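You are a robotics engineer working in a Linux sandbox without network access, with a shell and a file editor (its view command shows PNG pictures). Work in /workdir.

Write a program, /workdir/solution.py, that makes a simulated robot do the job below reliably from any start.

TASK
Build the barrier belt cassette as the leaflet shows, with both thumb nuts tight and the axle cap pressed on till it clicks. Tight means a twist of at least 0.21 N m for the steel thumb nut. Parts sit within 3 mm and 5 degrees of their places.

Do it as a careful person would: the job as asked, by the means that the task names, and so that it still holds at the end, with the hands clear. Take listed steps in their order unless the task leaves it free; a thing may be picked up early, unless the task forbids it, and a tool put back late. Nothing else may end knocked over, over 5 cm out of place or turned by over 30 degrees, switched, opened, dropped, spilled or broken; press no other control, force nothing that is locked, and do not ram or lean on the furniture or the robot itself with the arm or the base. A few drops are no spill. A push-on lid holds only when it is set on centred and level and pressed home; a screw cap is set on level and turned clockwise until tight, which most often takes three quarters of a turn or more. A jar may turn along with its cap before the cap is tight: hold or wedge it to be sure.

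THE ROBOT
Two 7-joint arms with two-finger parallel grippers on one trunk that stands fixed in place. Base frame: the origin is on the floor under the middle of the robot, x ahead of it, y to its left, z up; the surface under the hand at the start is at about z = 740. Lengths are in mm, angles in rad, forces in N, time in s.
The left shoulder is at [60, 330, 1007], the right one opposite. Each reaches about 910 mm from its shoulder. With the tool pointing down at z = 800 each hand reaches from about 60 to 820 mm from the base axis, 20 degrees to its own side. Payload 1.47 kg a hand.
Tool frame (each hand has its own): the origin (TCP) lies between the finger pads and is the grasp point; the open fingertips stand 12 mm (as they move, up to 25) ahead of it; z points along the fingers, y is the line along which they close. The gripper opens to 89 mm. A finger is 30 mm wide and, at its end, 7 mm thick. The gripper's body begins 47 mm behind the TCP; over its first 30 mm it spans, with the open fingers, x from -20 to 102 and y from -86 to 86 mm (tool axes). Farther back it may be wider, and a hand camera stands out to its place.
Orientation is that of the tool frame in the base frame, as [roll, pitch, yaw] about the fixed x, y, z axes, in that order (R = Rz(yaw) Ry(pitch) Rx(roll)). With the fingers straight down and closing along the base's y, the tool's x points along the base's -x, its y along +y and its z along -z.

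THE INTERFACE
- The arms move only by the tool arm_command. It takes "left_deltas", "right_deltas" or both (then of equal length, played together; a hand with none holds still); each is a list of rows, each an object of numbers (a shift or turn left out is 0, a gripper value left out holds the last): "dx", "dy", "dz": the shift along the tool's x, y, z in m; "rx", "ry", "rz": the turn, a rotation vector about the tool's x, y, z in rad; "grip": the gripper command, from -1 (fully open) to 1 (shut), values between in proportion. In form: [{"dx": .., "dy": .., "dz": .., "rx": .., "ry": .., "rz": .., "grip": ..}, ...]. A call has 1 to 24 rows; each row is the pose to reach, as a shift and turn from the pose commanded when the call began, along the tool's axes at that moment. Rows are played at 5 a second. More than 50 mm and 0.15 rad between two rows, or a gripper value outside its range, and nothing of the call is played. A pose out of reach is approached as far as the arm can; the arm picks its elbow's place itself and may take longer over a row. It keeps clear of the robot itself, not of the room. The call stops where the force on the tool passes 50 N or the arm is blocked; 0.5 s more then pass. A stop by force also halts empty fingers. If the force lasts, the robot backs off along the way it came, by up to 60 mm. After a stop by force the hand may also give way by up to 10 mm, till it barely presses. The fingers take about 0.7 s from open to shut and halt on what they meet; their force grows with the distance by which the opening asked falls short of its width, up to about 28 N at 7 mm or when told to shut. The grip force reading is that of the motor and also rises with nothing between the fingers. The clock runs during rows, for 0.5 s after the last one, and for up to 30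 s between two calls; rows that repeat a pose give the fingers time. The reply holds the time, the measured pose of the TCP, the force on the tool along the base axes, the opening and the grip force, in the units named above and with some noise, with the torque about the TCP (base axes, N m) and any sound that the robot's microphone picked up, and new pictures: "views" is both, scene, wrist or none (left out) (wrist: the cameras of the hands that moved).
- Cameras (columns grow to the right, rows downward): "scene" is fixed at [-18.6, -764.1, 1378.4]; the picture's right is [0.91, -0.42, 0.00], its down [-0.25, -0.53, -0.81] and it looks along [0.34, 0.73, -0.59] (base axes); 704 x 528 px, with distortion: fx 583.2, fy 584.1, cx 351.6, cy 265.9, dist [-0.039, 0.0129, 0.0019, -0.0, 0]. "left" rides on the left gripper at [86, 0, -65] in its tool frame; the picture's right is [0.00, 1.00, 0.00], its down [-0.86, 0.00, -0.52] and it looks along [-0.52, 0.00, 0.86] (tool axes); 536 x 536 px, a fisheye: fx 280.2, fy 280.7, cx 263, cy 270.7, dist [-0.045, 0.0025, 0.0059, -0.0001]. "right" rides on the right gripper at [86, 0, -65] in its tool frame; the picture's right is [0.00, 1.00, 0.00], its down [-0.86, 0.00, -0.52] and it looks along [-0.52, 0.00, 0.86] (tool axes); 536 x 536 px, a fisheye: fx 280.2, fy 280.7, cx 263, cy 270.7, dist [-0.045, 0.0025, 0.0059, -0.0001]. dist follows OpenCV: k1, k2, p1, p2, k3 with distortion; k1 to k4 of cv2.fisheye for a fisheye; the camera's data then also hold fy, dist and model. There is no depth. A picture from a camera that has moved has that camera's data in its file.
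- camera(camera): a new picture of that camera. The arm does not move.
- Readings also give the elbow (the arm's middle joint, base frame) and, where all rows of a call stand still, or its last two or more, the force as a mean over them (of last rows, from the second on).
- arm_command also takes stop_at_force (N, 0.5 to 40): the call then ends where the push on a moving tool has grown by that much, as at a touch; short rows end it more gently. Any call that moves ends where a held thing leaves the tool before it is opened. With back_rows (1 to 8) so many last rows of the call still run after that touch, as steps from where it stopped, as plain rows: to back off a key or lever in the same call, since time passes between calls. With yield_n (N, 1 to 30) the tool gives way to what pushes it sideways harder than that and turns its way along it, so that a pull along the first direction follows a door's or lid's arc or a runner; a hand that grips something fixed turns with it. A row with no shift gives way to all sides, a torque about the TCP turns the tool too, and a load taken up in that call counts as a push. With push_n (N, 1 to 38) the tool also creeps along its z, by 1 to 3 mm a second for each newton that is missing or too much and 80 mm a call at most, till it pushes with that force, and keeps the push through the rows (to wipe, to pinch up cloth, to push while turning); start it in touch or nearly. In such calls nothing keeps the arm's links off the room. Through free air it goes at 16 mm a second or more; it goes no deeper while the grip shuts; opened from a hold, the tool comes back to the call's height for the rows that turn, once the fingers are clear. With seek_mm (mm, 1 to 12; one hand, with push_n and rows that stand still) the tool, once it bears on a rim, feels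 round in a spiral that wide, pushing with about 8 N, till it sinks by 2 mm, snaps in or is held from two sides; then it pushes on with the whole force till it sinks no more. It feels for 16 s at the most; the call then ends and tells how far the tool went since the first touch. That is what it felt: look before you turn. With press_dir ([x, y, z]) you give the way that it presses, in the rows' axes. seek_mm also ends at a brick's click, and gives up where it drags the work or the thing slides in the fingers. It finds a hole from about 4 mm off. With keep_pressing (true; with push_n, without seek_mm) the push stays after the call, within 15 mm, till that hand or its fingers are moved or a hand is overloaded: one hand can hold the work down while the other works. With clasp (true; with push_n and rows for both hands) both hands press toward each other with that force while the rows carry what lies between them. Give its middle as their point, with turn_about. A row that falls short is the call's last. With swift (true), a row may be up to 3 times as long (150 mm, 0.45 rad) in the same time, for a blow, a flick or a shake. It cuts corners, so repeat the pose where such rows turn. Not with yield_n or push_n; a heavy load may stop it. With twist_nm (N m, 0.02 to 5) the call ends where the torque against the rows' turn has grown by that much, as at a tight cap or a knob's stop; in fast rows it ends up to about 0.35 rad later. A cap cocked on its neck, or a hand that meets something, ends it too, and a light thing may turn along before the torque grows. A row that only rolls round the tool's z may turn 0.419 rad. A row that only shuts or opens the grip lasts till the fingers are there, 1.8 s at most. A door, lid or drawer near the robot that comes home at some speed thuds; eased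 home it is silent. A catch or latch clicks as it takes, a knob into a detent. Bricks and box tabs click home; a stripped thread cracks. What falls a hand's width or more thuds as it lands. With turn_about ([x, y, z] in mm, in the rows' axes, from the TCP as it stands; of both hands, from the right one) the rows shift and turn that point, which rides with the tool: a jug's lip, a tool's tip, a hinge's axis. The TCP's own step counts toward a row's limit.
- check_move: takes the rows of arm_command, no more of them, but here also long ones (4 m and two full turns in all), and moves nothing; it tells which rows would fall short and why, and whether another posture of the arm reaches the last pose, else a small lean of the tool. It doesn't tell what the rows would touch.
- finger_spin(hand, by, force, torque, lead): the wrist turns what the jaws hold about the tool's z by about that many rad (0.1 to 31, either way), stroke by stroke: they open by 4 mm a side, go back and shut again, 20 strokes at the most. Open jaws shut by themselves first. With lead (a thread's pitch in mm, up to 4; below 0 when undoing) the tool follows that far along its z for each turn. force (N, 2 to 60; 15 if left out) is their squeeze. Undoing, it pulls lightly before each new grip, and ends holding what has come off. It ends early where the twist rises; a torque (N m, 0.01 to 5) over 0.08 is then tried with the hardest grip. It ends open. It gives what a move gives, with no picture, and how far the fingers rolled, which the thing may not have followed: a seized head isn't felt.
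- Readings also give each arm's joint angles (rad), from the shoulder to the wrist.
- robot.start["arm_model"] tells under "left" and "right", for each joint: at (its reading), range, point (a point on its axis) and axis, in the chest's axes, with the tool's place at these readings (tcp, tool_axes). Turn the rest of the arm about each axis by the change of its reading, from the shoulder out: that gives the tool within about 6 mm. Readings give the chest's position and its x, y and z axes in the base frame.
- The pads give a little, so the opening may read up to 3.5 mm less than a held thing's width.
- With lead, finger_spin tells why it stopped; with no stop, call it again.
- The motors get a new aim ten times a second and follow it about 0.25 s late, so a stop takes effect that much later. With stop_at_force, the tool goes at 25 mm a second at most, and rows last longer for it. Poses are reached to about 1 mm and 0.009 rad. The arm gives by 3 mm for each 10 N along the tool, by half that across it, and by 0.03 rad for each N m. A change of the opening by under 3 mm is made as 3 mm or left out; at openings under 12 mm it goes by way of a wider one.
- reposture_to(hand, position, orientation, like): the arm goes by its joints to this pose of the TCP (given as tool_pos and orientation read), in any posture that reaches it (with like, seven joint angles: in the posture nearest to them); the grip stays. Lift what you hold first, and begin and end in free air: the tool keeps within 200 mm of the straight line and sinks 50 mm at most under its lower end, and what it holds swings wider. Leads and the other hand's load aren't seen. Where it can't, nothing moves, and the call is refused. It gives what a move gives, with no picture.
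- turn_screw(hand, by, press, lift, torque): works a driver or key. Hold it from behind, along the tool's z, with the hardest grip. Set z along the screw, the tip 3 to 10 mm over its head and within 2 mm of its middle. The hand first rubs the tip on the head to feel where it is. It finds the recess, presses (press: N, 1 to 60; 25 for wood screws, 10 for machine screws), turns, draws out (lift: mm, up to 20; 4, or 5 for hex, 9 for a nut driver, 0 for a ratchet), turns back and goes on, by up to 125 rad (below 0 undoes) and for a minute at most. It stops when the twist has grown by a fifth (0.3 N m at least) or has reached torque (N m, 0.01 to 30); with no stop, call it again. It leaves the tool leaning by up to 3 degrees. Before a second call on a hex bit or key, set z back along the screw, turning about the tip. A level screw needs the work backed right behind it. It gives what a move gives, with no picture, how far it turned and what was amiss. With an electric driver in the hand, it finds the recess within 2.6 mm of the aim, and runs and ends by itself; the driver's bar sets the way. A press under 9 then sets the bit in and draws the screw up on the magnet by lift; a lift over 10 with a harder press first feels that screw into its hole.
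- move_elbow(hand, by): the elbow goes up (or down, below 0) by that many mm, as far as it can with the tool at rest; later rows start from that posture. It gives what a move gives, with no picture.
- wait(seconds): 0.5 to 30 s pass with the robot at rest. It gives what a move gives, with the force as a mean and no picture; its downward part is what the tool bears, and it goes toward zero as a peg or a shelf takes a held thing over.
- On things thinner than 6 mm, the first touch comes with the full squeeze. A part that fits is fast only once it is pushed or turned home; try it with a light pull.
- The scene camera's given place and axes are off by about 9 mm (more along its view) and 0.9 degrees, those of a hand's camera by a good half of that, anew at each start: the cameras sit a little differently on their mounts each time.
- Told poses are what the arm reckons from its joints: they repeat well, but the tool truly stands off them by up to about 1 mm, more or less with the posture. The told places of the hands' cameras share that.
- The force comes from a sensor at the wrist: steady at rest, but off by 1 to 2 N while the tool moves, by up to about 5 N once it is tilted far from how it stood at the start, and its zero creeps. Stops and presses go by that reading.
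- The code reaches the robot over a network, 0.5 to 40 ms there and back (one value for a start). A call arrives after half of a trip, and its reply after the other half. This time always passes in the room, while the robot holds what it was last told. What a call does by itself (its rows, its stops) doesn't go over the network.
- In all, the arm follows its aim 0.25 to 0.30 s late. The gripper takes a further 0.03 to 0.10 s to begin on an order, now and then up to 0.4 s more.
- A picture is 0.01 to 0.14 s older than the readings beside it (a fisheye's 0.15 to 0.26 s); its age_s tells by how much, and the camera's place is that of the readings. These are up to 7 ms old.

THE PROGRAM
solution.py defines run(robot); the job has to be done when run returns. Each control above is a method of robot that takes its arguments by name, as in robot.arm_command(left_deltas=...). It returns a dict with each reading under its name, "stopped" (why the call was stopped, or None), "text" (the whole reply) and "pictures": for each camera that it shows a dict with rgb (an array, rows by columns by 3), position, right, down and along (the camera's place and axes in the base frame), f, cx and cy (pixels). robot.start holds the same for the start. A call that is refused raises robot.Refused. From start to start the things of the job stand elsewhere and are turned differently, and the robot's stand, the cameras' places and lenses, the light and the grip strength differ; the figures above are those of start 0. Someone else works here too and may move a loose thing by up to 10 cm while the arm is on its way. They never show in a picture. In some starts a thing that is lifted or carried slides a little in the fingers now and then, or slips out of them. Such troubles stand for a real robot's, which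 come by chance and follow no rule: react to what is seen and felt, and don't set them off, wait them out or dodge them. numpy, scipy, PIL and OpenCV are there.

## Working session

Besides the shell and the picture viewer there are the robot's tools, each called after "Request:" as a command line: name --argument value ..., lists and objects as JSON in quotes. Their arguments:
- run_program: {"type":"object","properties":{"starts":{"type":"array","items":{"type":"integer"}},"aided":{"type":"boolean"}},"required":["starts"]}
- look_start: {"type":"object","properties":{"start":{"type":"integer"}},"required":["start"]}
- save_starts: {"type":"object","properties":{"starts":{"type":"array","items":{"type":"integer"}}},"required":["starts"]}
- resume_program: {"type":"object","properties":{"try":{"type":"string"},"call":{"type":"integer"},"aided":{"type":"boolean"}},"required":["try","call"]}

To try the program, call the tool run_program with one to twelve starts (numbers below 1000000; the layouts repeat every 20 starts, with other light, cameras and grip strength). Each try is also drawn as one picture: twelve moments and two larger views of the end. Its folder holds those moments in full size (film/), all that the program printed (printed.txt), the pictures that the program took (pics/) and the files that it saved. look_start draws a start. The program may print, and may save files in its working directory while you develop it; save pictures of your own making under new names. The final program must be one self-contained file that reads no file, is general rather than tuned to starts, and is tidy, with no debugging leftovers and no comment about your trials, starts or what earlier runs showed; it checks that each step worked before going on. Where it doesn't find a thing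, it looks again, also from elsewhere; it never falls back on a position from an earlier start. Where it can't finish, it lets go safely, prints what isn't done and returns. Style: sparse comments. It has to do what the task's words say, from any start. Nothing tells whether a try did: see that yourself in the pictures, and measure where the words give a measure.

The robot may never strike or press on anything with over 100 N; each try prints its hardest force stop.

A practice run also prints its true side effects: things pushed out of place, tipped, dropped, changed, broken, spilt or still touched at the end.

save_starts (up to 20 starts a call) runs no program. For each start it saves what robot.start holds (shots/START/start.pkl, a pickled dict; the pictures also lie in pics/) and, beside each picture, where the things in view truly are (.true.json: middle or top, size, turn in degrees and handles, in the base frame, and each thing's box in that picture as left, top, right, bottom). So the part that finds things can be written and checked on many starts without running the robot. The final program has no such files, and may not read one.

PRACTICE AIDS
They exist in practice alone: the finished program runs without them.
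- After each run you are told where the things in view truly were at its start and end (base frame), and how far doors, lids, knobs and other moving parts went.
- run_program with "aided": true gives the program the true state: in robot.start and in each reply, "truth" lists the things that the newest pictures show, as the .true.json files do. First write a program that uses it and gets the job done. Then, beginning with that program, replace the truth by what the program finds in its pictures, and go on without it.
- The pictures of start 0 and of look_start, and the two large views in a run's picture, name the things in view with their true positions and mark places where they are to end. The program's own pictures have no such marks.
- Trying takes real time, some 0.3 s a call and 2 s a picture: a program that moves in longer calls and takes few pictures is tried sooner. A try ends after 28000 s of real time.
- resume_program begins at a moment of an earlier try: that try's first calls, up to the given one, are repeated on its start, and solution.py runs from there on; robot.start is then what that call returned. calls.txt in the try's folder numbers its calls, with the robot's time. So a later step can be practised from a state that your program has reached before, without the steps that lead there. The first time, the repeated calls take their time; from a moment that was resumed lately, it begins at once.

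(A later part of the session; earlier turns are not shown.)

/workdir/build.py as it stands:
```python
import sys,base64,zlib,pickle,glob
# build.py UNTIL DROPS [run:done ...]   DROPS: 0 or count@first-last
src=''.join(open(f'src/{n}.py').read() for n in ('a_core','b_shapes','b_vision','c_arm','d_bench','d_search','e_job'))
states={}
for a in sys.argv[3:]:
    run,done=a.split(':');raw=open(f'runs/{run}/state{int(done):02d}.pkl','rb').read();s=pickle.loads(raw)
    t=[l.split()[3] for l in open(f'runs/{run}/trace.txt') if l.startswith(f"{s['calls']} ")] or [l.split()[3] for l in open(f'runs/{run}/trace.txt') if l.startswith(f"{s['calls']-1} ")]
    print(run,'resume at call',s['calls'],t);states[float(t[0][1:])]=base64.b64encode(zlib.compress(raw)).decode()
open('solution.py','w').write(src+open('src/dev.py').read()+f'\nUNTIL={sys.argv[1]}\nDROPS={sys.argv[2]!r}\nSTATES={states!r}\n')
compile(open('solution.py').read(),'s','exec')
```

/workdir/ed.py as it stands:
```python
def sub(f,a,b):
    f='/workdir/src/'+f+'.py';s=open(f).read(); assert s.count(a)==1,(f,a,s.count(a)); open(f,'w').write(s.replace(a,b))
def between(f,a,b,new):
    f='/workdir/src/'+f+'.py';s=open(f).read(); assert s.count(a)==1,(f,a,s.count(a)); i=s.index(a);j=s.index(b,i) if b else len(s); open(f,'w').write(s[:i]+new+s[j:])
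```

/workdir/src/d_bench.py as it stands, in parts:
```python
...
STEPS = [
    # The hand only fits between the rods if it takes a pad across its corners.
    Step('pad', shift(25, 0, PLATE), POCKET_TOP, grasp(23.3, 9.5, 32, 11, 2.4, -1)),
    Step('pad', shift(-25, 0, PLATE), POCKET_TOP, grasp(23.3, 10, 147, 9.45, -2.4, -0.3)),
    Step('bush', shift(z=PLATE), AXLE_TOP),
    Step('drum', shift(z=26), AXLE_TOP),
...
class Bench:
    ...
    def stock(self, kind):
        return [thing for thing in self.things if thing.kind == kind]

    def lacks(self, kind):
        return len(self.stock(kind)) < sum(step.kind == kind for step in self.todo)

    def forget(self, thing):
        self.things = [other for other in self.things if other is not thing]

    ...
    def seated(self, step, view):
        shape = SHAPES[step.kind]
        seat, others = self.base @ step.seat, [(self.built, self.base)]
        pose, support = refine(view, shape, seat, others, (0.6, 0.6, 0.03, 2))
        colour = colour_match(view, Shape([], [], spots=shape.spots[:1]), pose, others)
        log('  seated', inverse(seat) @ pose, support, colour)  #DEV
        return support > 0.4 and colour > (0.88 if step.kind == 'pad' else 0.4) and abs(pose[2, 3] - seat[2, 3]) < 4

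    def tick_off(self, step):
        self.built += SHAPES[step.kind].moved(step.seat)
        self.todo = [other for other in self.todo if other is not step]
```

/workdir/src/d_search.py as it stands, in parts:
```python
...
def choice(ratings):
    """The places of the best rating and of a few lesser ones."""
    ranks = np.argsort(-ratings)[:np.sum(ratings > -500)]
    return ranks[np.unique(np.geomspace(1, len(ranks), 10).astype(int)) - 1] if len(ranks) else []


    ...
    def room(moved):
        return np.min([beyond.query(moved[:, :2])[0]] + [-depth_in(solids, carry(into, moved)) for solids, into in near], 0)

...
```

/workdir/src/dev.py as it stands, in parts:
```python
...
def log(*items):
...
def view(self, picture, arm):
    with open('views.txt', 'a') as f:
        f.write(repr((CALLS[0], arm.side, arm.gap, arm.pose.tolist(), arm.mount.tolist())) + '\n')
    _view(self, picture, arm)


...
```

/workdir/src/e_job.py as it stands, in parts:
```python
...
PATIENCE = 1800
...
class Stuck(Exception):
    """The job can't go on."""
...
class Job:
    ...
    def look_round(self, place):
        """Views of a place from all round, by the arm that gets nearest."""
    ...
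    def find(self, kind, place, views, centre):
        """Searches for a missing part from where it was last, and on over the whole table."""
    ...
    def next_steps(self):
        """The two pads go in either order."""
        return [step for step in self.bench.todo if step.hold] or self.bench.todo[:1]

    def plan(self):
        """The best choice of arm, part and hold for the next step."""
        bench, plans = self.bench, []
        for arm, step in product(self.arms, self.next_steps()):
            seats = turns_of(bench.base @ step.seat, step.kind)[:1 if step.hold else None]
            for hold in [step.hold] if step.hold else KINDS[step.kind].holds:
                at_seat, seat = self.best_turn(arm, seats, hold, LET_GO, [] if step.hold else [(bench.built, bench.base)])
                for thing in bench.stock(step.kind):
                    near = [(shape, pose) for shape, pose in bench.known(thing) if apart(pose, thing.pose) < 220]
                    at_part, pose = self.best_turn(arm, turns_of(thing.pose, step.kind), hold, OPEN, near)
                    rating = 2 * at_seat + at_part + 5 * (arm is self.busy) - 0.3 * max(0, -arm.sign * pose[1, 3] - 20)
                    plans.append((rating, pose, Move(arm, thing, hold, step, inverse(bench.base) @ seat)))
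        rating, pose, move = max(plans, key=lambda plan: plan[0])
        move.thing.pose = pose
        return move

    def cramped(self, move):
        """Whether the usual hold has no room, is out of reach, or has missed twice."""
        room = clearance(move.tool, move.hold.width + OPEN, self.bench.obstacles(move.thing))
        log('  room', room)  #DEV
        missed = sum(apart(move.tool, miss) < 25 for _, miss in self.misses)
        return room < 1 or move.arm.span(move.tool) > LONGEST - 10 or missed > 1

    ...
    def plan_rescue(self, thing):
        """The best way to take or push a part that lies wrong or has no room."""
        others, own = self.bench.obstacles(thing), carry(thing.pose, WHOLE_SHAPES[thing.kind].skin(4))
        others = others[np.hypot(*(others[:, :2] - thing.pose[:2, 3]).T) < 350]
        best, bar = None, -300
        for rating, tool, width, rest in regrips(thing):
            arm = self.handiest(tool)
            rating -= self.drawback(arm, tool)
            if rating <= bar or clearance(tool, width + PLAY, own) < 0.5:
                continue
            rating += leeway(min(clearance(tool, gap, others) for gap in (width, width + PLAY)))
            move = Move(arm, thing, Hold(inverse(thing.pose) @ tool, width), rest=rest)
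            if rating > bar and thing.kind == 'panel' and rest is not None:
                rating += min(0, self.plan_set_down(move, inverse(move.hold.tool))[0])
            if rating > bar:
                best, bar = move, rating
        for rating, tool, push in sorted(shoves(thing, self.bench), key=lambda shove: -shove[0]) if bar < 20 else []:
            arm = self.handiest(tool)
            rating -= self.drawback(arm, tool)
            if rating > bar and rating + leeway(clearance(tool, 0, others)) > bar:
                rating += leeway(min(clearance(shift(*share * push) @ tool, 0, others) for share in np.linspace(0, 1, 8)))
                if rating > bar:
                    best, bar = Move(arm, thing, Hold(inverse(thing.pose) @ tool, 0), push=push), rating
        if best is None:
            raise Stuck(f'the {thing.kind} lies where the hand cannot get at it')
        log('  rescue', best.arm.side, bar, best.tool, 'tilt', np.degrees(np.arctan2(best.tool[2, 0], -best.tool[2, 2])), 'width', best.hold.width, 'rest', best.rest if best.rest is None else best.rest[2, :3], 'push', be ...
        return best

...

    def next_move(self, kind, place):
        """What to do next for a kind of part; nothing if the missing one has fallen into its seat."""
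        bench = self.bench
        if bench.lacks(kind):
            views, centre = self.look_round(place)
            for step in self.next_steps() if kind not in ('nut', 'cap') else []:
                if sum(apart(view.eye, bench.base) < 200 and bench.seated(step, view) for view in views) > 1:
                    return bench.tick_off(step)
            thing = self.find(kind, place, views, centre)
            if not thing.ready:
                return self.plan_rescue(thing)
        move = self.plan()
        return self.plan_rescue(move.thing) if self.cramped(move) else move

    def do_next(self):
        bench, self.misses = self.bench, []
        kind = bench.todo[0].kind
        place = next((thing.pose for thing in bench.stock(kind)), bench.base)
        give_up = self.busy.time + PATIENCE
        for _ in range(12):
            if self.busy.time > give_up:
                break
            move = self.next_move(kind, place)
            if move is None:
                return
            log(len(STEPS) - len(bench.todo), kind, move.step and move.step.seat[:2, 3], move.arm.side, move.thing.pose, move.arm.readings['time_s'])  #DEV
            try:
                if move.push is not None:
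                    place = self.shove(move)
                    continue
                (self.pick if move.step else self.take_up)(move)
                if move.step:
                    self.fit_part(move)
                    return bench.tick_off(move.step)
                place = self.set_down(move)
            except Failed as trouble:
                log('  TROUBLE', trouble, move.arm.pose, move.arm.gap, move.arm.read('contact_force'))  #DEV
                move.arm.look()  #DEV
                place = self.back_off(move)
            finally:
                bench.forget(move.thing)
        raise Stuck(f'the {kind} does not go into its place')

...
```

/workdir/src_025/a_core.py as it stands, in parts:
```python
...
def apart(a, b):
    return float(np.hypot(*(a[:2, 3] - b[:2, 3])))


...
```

```bash
cd /workdir && ./lg 027_start16 170 | grep -v 'base (\|follow' | head -90
```

```text
== runs/027_start16
[586]   room 25.53
[586] 12 panel [-52.3   0. ] right (367.0 -254.0 12.0 @172.5) 1032.30
[597]   gripped 3.80 [0.1 0.3 0.5]
[599]     true wall panel [367.0, -254.0, 952.0] [906.0, 998.0] yaw -7.00 tilt 0
[599]   DROP panel (366.3 -254.0 260.8 @172.4) (129.4 13.2 260.2 @-84.8)
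[600]     > arm_command heard: thud
[601]   trouble dropped (366.4 -254.0 260.7 @172.4) 0.00 [-0.3  -0.77 -0.2 ]
[601]   TROUBLE dropped (366.4 -254.0 260.7 @172.4) 0.00 [-0.2  0.8  0.2]
[619]   seated (-1.2 -0.3 0.9 @-6.0) 0.26 0.00
[619]   seated (0.2 0.1 -0.1 @-0.3) 0.20 0.01
[619]   seated (1.4 1.1 3.6 @2.0) 0.38 0.24
[619]   found panel [ 366.81 -254.05   58.  ] up [0. 0. 1.] 1 0
[619]   room 25.82
[619] 12 panel [-52.3   0. ] right (353.8 -353.7 12.0 @171.6) 1076.20
[628]   gripped 3.80 [-0.1  0.8  0.3]
[630]     true wall panel [354.0, -353.0, 951.0] [905.0, 998.0] yaw -7.00 tilt 0
[631]     true wall panel [306.0, -107.0, 951.0] [905.0, 998.0] yaw -8.00 tilt 0
[633]   held [ 2.44 -0.3  -0.83 -0.02  0.36 -0.01] [0.82]
[634]     true wall panel [392.0, -74.0, 935.0] [888.0, 981.0] yaw -13.00 tilt 0
[638]   enter 0 0 True 17.37 [-0.29 -1.68 -0.1 ] [-0.05 -0.03 -0.04]
[640]   lowered 13.27 10.00 [ 0.33 -1.62 -0.51]
[644]   seated (-0.4 0.7 0.0 @-0.1) 0.74 1.00
[644]   room 25.50
[644] 13 panel [ 0.  52.3] right (360.5 -303.3 12.0 @172.1) 1118.00
[654]   gripped 3.80 [ 0.2  0.7 -0.2]
[656]     true wall panel [360.0, -303.0, 951.0] [905.0, 998.0] yaw -7.00 tilt 0
[657]     true wall panel [363.0, -284.0, 952.0] [905.0, 998.0] yaw 7.00 tilt 0
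[657]   DROP panel (362.5 -284.4 261.1 @-173.3) (159.5 18.5 260.5 @-70.0)
[658]     > arm_command heard: thud
[659]   trouble dropped (362.6 -284.4 261.0 @-173.3) 0.00 [-0.03 -0.61 -0.1 ]
[659]   TROUBLE dropped (362.6 -284.4 261.0 @-173.3) 0.00 [-0.1  0.6  0.1]
[677]   seated (1.2 0.5 -0.0 @2.4) 0.14 0.00
[677]   seated (-0.5 1.6 -0.8 @1.9) 0.35 0.88
[677]   found panel [ 193.05 -331.76   34.3 ] up [-0. -1.  0.] 0.34 [0.44 1.   1.   1.   4.   0.   0.41 0.45]
[705]   found panel [ 359.16 -314.66   28.35] up [0.12 0.99 0.  ] 0.66 [ 0.76  1.    1.    1.    4.    1.   26.44  0.5 ]
[705]   rescue right 92.64 (359.3 -313.3 45.2 @83.0) tilt -15.00 width 73.42 rest None push None room 5.14
[705] 13 panel None right (353.6 -360.3 28.3 @-28.5) 1211.00
[714]   gripped 73.80 [1.3 0.9 7.9]
[715]     true wall panel [359.0, -314.0, 884.0] [882.0, 886.0] yaw -7.00 tilt 90
[716]     true wall panel [359.0, -314.0, 904.0] [902.0, 906.0] yaw -7.00 tilt 90
[717]     true wall panel [421.0, -1.0, 994.0] [950.0, 1038.0] yaw 0.00 tilt 159
[718]     true wall panel [420.0, 1.0, 999.0] [953.0, 1046.0] yaw 0.00 tilt 180
[719]     true wall panel [420.0, 0.0, 1006.0] [960.0, 1053.0] yaw 0.00 tilt 180
[725]   handed (420.1 -15.8 266.6 @90.0) 73.80 (420.5 -0.1 315.4 @-179.9) 3.80 [ 1.2 -1.9  0.3] [0.17 0.21 0.   2.48 1.84 1.73 0.46]
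[726]     true wall panel [420.0, -1.0, 1006.0] [960.0, 1053.0] yaw 0.00 tilt 180
[729]     true wall panel [420.0, -1.0, 952.0] [906.0, 998.0] yaw 0.00 tilt 180
[730]     true wall panel [400.0, -48.0, 951.0] [905.0, 997.0] yaw -100.00 tilt 180
[732]   held [-0.55 -0.42 -0.84 -0.01 -0.37 -0.03] [0.95]
[733]     true wall panel [432.0, -137.0, 936.0] [889.0, 982.0] yaw -103.00 tilt 180
[737]   enter 0 0 True 17.07 [-0.5  -0.81 -0.  ] [-0.08  0.15  0.01]
[739]   lowered 13.18 10.00 [-0.79 -0.34 -4.3 ]
[743]   seated (0.5 0.8 0.7 @-0.2) 0.70 1.00
[743]   room 46.05
[743] 14 panel [52.3  0. ] right (366.8 -254.1 12.0 @172.6) 1296.60
[754]   gripped 3.80 [-0.1  0.5  0.2]
[756]     true wall panel [365.0, -253.0, 952.0] [905.0, 998.0] yaw -8.00 tilt 0
[757]     true wall panel [338.0, -167.0, 952.0] [905.0, 998.0] yaw -2.00 tilt 0
[757]   DROP panel (338.8 -166.7 261.1 @178.2) (50.5 -31.4 260.9 @-79.0)
[759]   trouble dropped (338.6 -167.0 260.1 @178.2) 0.00 [-0.11 -0.2  -0.1 ]
[759]   TROUBLE dropped (338.6 -167.0 260.1 @178.2) 0.00 [-0.1  0.2  0.1]
[777]   seated (-0.1 0.2 -1.1 @-5.0) 0.28 0.01
[777]   seated (-0.4 -0.3 0.1 @-0.2) 0.40 0.78
[777]   seated (-0.0 1.1 -0.3 @2.4) 0.24 0.75
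[777]   seated (-0.0 0.9 3.5 @0.1) 0.21 0.92
[791]   found panel [ 281.41 -233.2    15.83] up [ 0.94 -0.16  0.29] 0.77 [ 0.91  1.    1.    1.    4.    0.   -1.25  0.6 ]
[791]   rescue right 115.15 (287.0 -234.2 22.2 @170.1) tilt -0.00 width 73.90 rest None push None room 7.39
[791] 14 panel None right (238.0 -225.9 2.3 @-103.0) 1369.30
[799]   gripped 73.80 [-0.5  0.9  2.2]
[801]     true wall panel [281.0, -233.0, 920.0] [905.0, 935.0] yaw 80.00 tilt 107
[802]     true wall panel [420.0, 5.0, 1003.0] [964.0, 1042.0] yaw -1.00 tilt 36
[803]     true wall panel [420.0, 1.0, 1007.0] [961.0, 1054.0] yaw -1.00 tilt 1
[804]     true wall panel [420.0, 1.0, 1006.0] [960.0, 1053.0] yaw -1.00 tilt 0
[810]     true wall panel [420.0, 1.0, 1006.0] [960.0, 1052.0] yaw 0.00 tilt 0
[810]   handed (420.2 -4.3 257.9 @89.4) 73.80 (420.8 0.8 314.5 @179.8) 3.80 [ 1.2 -0.8  0.2] [0.11 0.27 0.1  2.47 1.88 1.73 0.41]
[811]     true wall panel [420.0, 1.0, 1006.0] [960.0, 1053.0] yaw 0.00 tilt 0
[814]     true wall panel [420.0, 1.0, 952.0] [905.0, 998.0] yaw 0.00 tilt 0
[815]     true wall panel [302.0, -107.0, 952.0] [906.0, 999.0] yaw -15.00 tilt 0
[816]     true wall panel [302.0, -107.0, 953.0] [906.0, 999.0] yaw -15.00 tilt 0
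[817]   held [ 0.35 -0.01 -1.68  0.04  0.2  -0.  ] [0.69]
[817]   slid [ 0.28  0.09 -1.52  0.05  0.26 -0.15] [0.74]
[818]     true wall panel [368.0, -175.0, 935.0] [889.0, 982.0] yaw -13.00 tilt 0
[822]   enter 0 0 True 17.05 [1.26 0.12 0.09] [-0.06  0.22 -0.01]
[824]   lowered 13.35 10.00 [-0.56 -0.18 -4.6 ]
[828]   seated (0.0 -0.5 0.2 @0.0) 0.51 1.00
```

View /workdir/runs/027_start16/film.png

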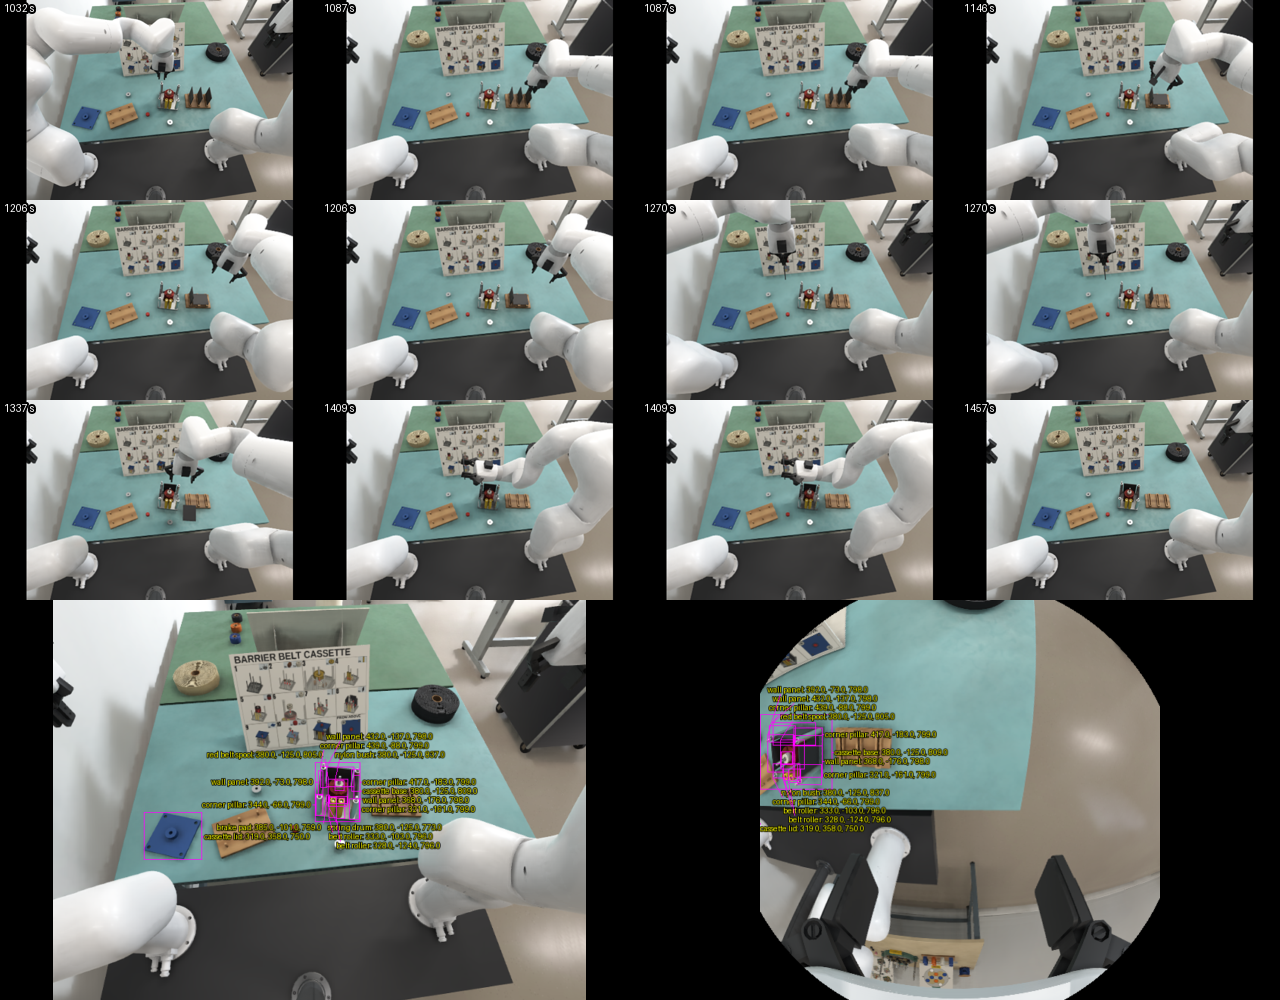

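```bash
cd /workdir && python3 build.py -3 '3@[12,13,14]@8' 025_start16:12 025_start0:12; python3 -c "
import numpy as np
for s in range(6,14):
    rng=np.random.default_rng(s);print(s,{int(i): round(rng.uniform(-0.3, 1),2) for i in rng.choice([12,13,14],3, replace=False)})"
```

```text
025_start16 resume at call 586 ['t1032.3']
025_start0 resume at call 557 ['t923.4']
6 {14: 0.18, 12: 0.19, 13: 0.98}
7 {12: 0.71, 13: -0.01, 14: 0.09}
8 {14: 0.11, 13: 0.73, 12: 0.83}
9 {13: 0.48, 12: 0.71, 14: 0.63}
10 {13: 0.78, 14: -0.11, 12: 0.37}
11 {13: 0.48, 12: -0.26, 14: -0.11}
12 {12: -0.05, 13: -0.07, 14: 0.15}
13 {12: 0.75, 13: 0.04, 14: -0.2}
```

Request:
resume_program --try "025_start16" --call 586 --aided true

```text
start 16: the program ran to its end; ended at 2600 s after 845 calls; force stops 0; side effects: none; picture: runs/028_start16/film.png
truly, at the start (base frame, mm): cassette base middle [380.0, -125.0, 809.0], turned -103.0 degrees; nylon bush middle [247.0, -323.0, 747.0], turned 11.0 degrees; nylon bush middle [522.0, -65.0, 747.0], turned 20.0 degrees; spring drum middle [505.0, -276.0, 747.0], turned -70.0 degrees; red belt spool middle [256.0, -516.0, 765.0], turned 147.0 degrees; brake pad middle [259.0, -425.0, 747.0], turned 120.0 degrees; brake pad middle [400.0, -517.0, 747.0], turned 25.0 degrees; corner pillar middle [266.0, 198.0, 799.0], turned -72.0 degrees; corner pillar middle [283.0, 146.0, 799.0], turned -72.0 degrees; corner pillar middle [323.0, 217.0, 799.0], turned -72.0 degrees; corner pillar middle [340.0, 164.0, 799.0], turned -72.0 degrees; belt roller middle [299.0, 94.0, 796.0], turned -72.0 degrees; belt roller middle [356.0, 112.0, 796.0], turned -72.0 degrees; wall panel middle [367.0, -254.0, 798.0], turned -8.0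 degrees; wall panel middle [360.0, -303.0, 798.0], turned -8.0 degrees; wall panel middle [354.0, -353.0, 798.0], turned -8.0 degrees
truly, at the end (base frame, mm): cassette base middle [380.0, -125.0, 809.0], turned -103.0 degrees; nylon bush middle [380.0, -125.0, 837.0], turned 148.0 degrees; spring drum middle [380.0, -125.0, 773.0], turned 111.0 degrees; red belt spool middle [381.0, -125.0, 805.0], turned 154.0 degrees; brake pad middle [385.0, -101.0, 759.0], turned 77.0 degrees; brake pad middle [374.0, -149.0, 759.0], turned 77.0 degrees; corner pillar middle [439.0, -88.0, 799.0], turned 20.0 degrees; corner pillar middle [321.0, -161.0, 799.0], turned 64.0 degrees; corner pillar middle [343.0, -67.0, 799.0], turned 3.0 degrees; corner pillar middle [417.0, -184.0, 799.0], turned 19.0 degrees; belt roller middle [333.0, -103.0, 796.0], turned 62.0 degrees; belt roller middle [328.0, -124.0, 796.0], turned -41.0 degrees; wall panel middle [392.0, -73.0, 798.0], turned -13.0 degrees; wall panel middle [356.0, -235.0, 765.0], turned 5.0 degrees; wall panel middle [326.0, -224.0, 759.0], turned -22.0 degrees; cassette lid middle [319.0, 358.0, 750.0], turned -108.0 degrees
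FAILED
```

```bash
cd /workdir && ./lg 028_start16 170 | grep -v 'base (\|follow\|seated' | head -120
```

```text
== runs/028_start16
[586]   room 25.53
[586] 12 panel [-52.3   0. ] right (367.0 -254.0 12.0 @172.5) 1032.30
[597]   gripped 3.80 [0.1 0.7 0.2]
[599]     true wall panel [367.0, -254.0, 951.0] [905.0, 998.0] yaw -7.00 tilt 0
[600]     true wall panel [335.0, -95.0, 952.0] [906.0, 998.0] yaw -9.00 tilt 0
[600]   DROP panel (334.2 -95.4 261.5 @170.7) (-18.2 -53.2 260.9 @-86.6)
[601]     > arm_command heard: thud
[602]   trouble dropped (334.0 -95.6 261.4 @170.2) 0.00 [-0.09 -0.49  0.  ]
[602]   TROUBLE dropped (334.0 -95.6 261.4 @170.2) 0.00 [0.  0.5 0. ]
[634]   found panel [350.43  55.61   9.5 ] up [-0.92  0.37  0.09] 0.85 [0.89 1.   1.   1.   4.   0.   0.23 0.86]
[634]   rescue right 65.36 (399.1 36.0 18.7 @158.1) tilt -0.00 width 73.20 rest None push None room 21.57
[634] 12 panel None right (392.9 38.5 5.4 @-164.5) 1105.90
[642]   gripped 73.50 [0.1 0.5 2.6]
[644]     true wall panel [351.0, 55.0, 916.0] [905.0, 926.0] yaw 68.00 tilt 95
[645]     true wall panel [421.0, -2.0, 1051.0] [1005.0, 1098.0] yaw -2.00 tilt 179
[646]     true wall panel [420.0, -2.0, 1051.0] [1005.0, 1097.0] yaw -2.00 tilt 179
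[647]     true wall panel [420.0, -2.0, 1007.0] [960.0, 1053.0] yaw -2.00 tilt 179
[652]     true wall panel [420.0, -1.0, 1006.0] [960.0, 1053.0] yaw -2.00 tilt 178
[653]     true wall panel [420.0, -2.0, 1006.0] [960.0, 1053.0] yaw -1.00 tilt 179
[653]   handed (421.6 -16.1 215.1 @96.9) 73.50 (420.4 -1.0 315.9 @179.1) 3.80 [ 0.59 -0.41 -0.01] [ 0.64  0.2  -0.45  2.38  1.62  1.52  0.59]
[654]     true wall panel [420.0, -2.0, 1006.0] [960.0, 1053.0] yaw 0.00 tilt 179
[657]     true wall panel [421.0, -2.0, 951.0] [905.0, 998.0] yaw 0.00 tilt 179
[658]     true wall panel [303.0, -108.0, 951.0] [905.0, 998.0] yaw -24.00 tilt 180
[659]     true wall panel [303.0, -108.0, 952.0] [905.0, 998.0] yaw -24.00 tilt 180
[660]   held [ 0.82 -0.29 -0.85  0.05  0.71 -0.03] [0.87]
[661]     true wall panel [392.0, -73.0, 935.0] [889.0, 982.0] yaw -13.00 tilt 180
[665]   enter 0 0 True 16.72 [ 0.91 -0.52 -0.31] [-0.05  0.16  0.  ]
[667]   lowered 13.72 10.00 [ 1.39 -0.62 -0.22]
[671]   room 25.82
[671] 13 panel [ 0.  52.3] right (353.8 -353.7 12.0 @171.6) 1189.00
[682]   gripped 3.80 [0.2 0.  0.3]
[684]     true wall panel [353.0, -353.0, 952.0] [906.0, 999.0] yaw -8.00 tilt 0
[685]     true wall panel [365.0, -200.0, 952.0] [905.0, 998.0] yaw 73.00 tilt 1
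[685]   DROP panel (364.8 -201.6 260.6 @-107.6) (79.4 0.2 260.1 @-4.9)
[686]     > arm_command heard: thud
[687]   trouble dropped (364.6 -201.7 260.4 @-107.6) 0.00 [ 0.54  0.04 -0.  ]
[687]   TROUBLE dropped (364.6 -201.7 260.4 @-107.6) 0.00 [0.2 0.5 0. ]
[705]   found panel [ 375.69 -236.96   22.52] up [-0.44 -0.82  0.37] 0.61 [0.83 0.98 1.   1.   4.   0.   0.9  0.35]
[733]   found panel [ 375.7  -236.98   23.01] up [-0.44 -0.81  0.37] 0.62 [0.86 0.99 1.   1.   4.   0.   0.6  0.33]
[733]   rescue right -209.44 (441.7 -255.2 29.7 @154.5) tilt -35.00 width 0 rest [0. 0. 1.] push [-21.66  10.34   0.  ] room 5.05
[733] 13 panel None right (396.1 -199.5 5.9 @-7.5) 1290.70
[741]   pushed [-21.45  10.57   0.41] [0.7 0.8 0.6]
[761]   found panel [ 358.09 -230.37   21.71] up [-0.35 -0.87  0.36] 0.59 [0.82 0.99 1.   1.   4.   0.   0.15 0.31]
[789]   found panel [ 353.05 -305.49   58.17] up [-0.01 -0.07  1.  ] 0.52 [ 0.86  1.    1.    0.93  2.    0.   11.43  0.45]
[817]   found panel [ 358.09 -230.41   21.53] up [-0.35 -0.87  0.35] 0.59 [0.82 0.99 1.   1.   4.   0.   0.18 0.31]
[831]   found panel [322.11 273.16  51.25] up [-0.86 -0.02  0.51] 0.36 [ 0.43  0.81  1.    1.    4.    0.   -5.79  0.55]
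[846]   found panel [363.24 279.78  58.07] up [0.71 0.1  0.7 ] 0.31 [ 0.35  0.84  1.    1.    4.    0.   -1.67  0.7 ]
[876]   found panel [ 358.   -230.25   21.73] up [-0.35 -0.87  0.35] 0.58 [0.81 1.   1.   1.   4.   0.   0.4  0.31]
[904]   found panel [ 358.34 -230.25   21.37] up [-0.35 -0.87  0.35] 0.60 [0.84 1.   1.   1.   4.   0.   0.87 0.32]
[918]   found panel [ 178.89 -351.01   36.71] up [0.01 1.   0.  ] 0.32 [ 0.36  0.98  1.    1.    4.    1.   -1.04  0.39]
[946]   found panel [ 358.02 -230.26   21.68] up [-0.35 -0.87  0.36] 0.57 [0.8  0.98 1.   1.   4.   0.   0.44 0.31]
[961]   found panel [383.98 313.11  44.16] up [ 0.36 -0.09  0.93] 0.37 [ 0.47  0.97  1.    1.    4.    0.   -0.24  0.49]
[976]   found panel [314.46 296.47  36.72] up [-0.95  0.31  0.  ] 0.36 [0.45 0.85 1.   1.   4.   0.   0.96 0.5 ]
[1006]   found panel [ 362.16 -307.9    67.18] up [ 1.   -0.07  0.01] 0.48 [ 0.64  0.76  1.    1.    2.    0.   30.06  0.56]
[1021]   found panel [192.9  350.87  45.56] up [ 0.27 -0.03  0.96] 0.27 [0.35 0.81 1.   1.   4.   0.   1.18 0.47]
[1051]   found panel [ 352.95 -305.36   58.2 ] up [ 0.   -0.07  1.  ] 0.49 [ 0.81  1.    1.    0.93  2.    0.   11.08  0.44]
[1079]   found panel [ 352.84 -305.11   58.22] up [ 0.   -0.08  1.  ] 0.51 [ 0.87  1.    1.    0.92  2.    0.   11.78  0.44]
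[1094]   found panel [383.59 335.05  48.45] up [0.36 0.88 0.31] 0.34 [ 0.43  0.9   1.    1.    4.    0.   -4.87  0.49]
[1109]   found panel [187.36 405.07  39.6 ] up [0.04 1.   0.09] 0.30 [ 0.4   0.98  1.    1.    4.    0.   -4.3   0.4 ]
[1124]   found panel [179.89 395.48  36.71] up [0. 1. 0.] 0.31 [0.34 0.99 1.   1.   4.   1.   1.07 0.43]
[1124]   rescue left -199.39 (413.1 -226.5 29.8 @-169.8) tilt 35.00 width 0 rest [0. 0. 1.] push [-33.47  -5.99   0.  ] room 1.04
[1124] 13 panel None left (374.6 -190.4 5.1 @-4.0) 2020.20
[1133]   pushed [-33.59  -5.77   0.66] [ 2.6 -0.2  0.5]
[1169]   found panel [ 336.02 -317.04   58.  ] up [0. 0. 1.] 1 0
[1169]   room -2.66
[1169]   rescue right 93.91 (335.3 -321.6 95.1 @-99.1) tilt -0.00 width 71.51 rest [0. 0. 1.] push None room 5.52
[1169] 13 panel None right (336.0 -317.0 12.0 @-174.1) 2114.20
[1177]   gripped 72.40 [0.4 1.2 0.3]
[1178]     true wall panel [335.0, -317.0, 917.0] [871.0, 963.0] yaw 6.00 tilt 5
[1179]     true wall panel [336.0, -317.0, 951.0] [905.0, 998.0] yaw 6.00 tilt 5
[1179]   set down 0.00 (367.0 -254.0 12.0 @172.5) (365.4 -257.9 94.8 @-112.5)
[1180]     true wall panel [367.0, -252.0, 963.0] [917.0, 1010.0] yaw -7.00 tilt 5
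[1181]     true wall panel [366.0, -253.0, 963.0] [917.0, 1010.0] yaw -7.00 tilt 5
[1184]   held [ 0.18 -0.35 -1.91 -0.01  0.07  0.03] [0.37]
[1184]   slid [ 0.11 -0.58 16.52 -0.05  1.4  -0.33] [0.49]
[1185]     true wall panel [366.0, -254.0, 934.0] [888.0, 980.0] yaw -7.00 tilt 4
[1188]   enter 0 0 False 31.69 [ 1.82  0.22 -0.8 ] [-0.08  0.03 -0.05]
[1190]   enter 0.64 0.64 False 31.37 [ 1.52  0.02 -0.9 ] [-0.09  0.03 -0.04]
[1192]   enter -0.64 0.64 False 31.66 [ 1.52  0.56 -1.11] [-0.1   0.06 -0.04]
[1194]   enter -0.64 -0.64 False 31.06 [ 1.49  0.46 -0.91] [-0.09  0.04 -0.03]
[1196]   enter 0.64 -0.64 False 30.79 [ 1.62  0.51 -0.9 ] [-0.07  0.02 -0.04]
[1198]   enter 1.27 1.27 False 30.98 [ 1.58  0.42 -0.7 ] [-0.09  0.03 -0.04]
[1200]   enter -1.27 1.27 False 31.55 [ 2.    0.14 -1.11] [-0.04  0.08 -0.05]
[1202]   enter -1.27 -1.27 False 31.38 [ 1.73  0.25 -0.7 ] [-0.08  0.04 -0.04]
[1204]   enter 1.27 -1.27 False 30.27 [ 1.81  0.44 -0.81] [-0.06  0.02 -0.05]
[1204]   TROUBLE it does not go in (364.8 -256.9 110.8 @-112.6) 72.40 [1.1 1.5 0.8]
[1224]   found panel [ 190.51 -355.89   35.16] up [-0.   -1.    0.01] 0.31 [0.39 0.98 1.   1.   4.   0.   0.26 0.46]
[1238]   found panel [ 341.62 -315.05   58.  ] up [ 0. -0.  1.] 0.37 [ 0.41  0.63  1.    1.    2.    1.   14.    0.79]
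[1252]   found panel [ 195.05 -409.76   38.42] up [ 0.05 -1.    0.08] 0.36 [0.48 0.96 1.   1.   4.   0.   2.42 0.4 ]
[1266]   found panel [ 411.66 -139.92   58.  ] up [0. 0. 1.] 0.28 [ 0.41  0.85  1.    0.93  3.    1.   11.57  0.22]
[1280]   found panel [ 297.96 -196.62   65.15] up [-0.  0.  1.] 0.36 [ 0.4   0.85  1.    1.    4.    1.   19.15  0.45]
[1295]   found panel [362.29 282.97  56.57] up [0.81 0.01 0.59] 0.33 [ 0.38  0.86  1.    1.    4.    0.   -1.18  0.66]
[1311]   found panel [ 337.16 -316.16   61.32] up [1.  0.1 0. ] 0.37 [ 0.45  0.73  1.    1.    3.    1.   24.61  0.33]
[1325]   found panel [ 393.48 -261.67   46.  ] up [-0. -0.  1.] 0.31 [0.36 0.88 1.   1.   3.   1.   3.61 0.41]
[1340]   found panel [315.13 295.05  36.74] up [ 0.95 -0.31  0.  ] 0.36 [0.45 0.91 1.   1.   4.   0.   0.47 0.49]
[1356]   found panel [ 336.04 -323.47   58.  ] up [0. 0. 1.] 0.32 [ 0.38  0.6   1.    1.    3.    1.   14.51  0.53]
[1371]   found panel [185.35 319.41  36.26] up [-0. -1.  0.] 0.37 [0.47 0.94 1.   1.   4.   0.   0.27 0.46]
[1401]   found panel [863.93 355.28  23.91] up [-0.02 -1.    0.02] 0.40 [ 0.5   0.82  1.    1.    3.    0.   -0.15  0.57]
[1416]   found panel [332.67 328.07  34.3 ] up [-0.77  0.51  0.38] 0.29 [ 0.37  0.95  1.    1.    4.    0.   -5.05  0.49]
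[1431]   found panel [189.75 309.76  35.55] up [-0.  1.  0.] 0.34 [0.44 1.   1.   1.   4.   0.   1.1  0.46]
[1431] Traceback (most recent call last):
<run_path>.Stuck: the panel is nowhere on the table
```

View /workdir/runs/028_start16/film.png

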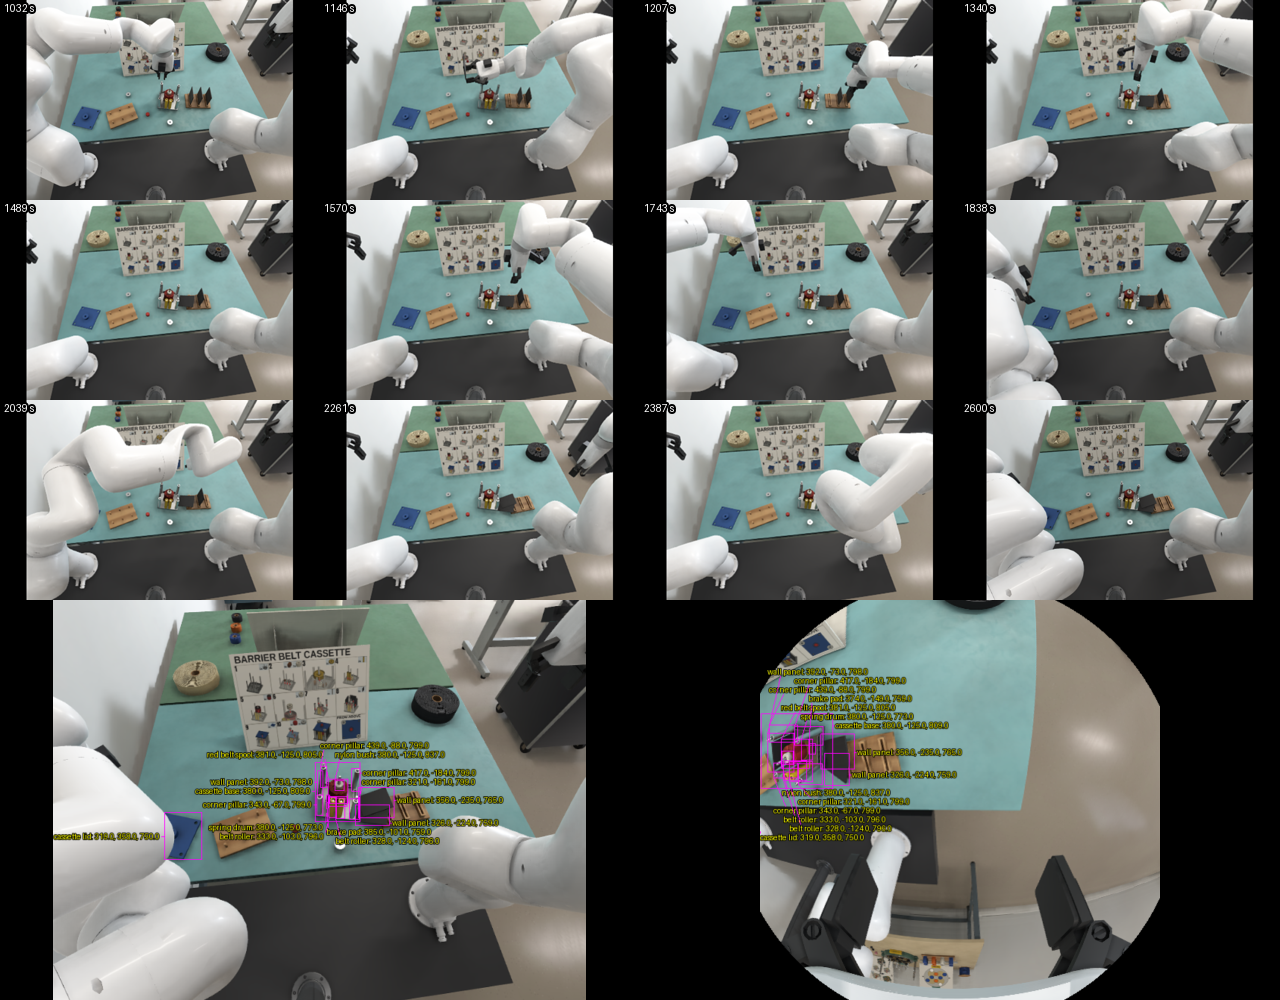

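```bash
cd /workdir && python3 - <<'E'
from ed import *
sub('e_job',"""        if best is None:
            raise Stuck(f'the {thing.kind} lies where the hand cannot get at it')
        log('  rescue', best.arm.side""","""        best and log('  rescue', best.arm.side""")
sub('e_job',"""        \"\"\"The best way to take or push a part that lies wrong or has no room.\"\"\"""","""        \"\"\"The best way, if any, to take or push a part that lies wrong or has no room.\"\"\"""")
sub('e_job',"""                for thing in bench.stock(step.kind):
                    near =""","""                for thing in bench.at_hand(step.kind):
                    near =""")
sub('d_bench',"""    def lacks(self, kind):""","""    def at_hand(self, kind):
        return [thing for thing in self.stock(kind) if thing.ready]

    def lacks(self, kind):""")
between('e_job',"    def next_move(self, kind, place):","            log(len(STEPS)",'''    def fell_into_place(self, kind, views):
        """Ticks off a step whose missing part is seen in its seat."""
        bench = self.bench
        for step in self.next_steps() if kind not in ('nut', 'cap') else []:
            if sum(apart(view.eye, bench.base) < 200 and bench.seated(step, view) for view in views) > 1:
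                bench.tick_off(step)
                return True
        return False

    def next_move(self, kind, stray):
        """What to do next for a kind of part. A stray one that can't be gripped waits till its fellows are out of the way."""
        move = self.plan_rescue(stray) if stray and not stray.ready else None
        if (not move or move.push is not None) and self.bench.at_hand(kind):
            move = self.plan()
            if self.cramped(move):
                move = self.plan_rescue(move.thing)
        if not move:
            raise Stuck(f'the {kind} lies where the hand cannot get at it')
        return move

    def do_next(self):
        bench, self.misses = self.bench, []
        kind, give_up = bench.todo[0].kind, self.busy.time + PATIENCE
        strays = [thing for thing in bench.stock(kind) if not thing.ready]
        place = next((thing.pose for thing in strays + bench.stock(kind)), bench.base)
        bench.forget(*strays)
        for _ in range(12):
            if self.busy.time > give_up:
                break
            stray = None
            if bench.lacks(kind):
                views, centre = self.look_round(place)
                if self.fell_into_place(kind, views):
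                    return
                stray = self.find(kind, place, views, centre)
            move = self.next_move(kind, stray)
''')
sub('d_bench',"""    def forget(self, thing):
        self.things = [other for other in self.things if other is not thing]""","""    def forget(self, *things):
        self.things = [other for other in self.things if other not in things]""")
E
python3 build.py -1 0 025_start15:18
```

```text
025_start15 resume at call 1043 ['t2111.7']
```

```bash
cd /workdir && python3 build.py 19 0
```

```text
(no output)
```

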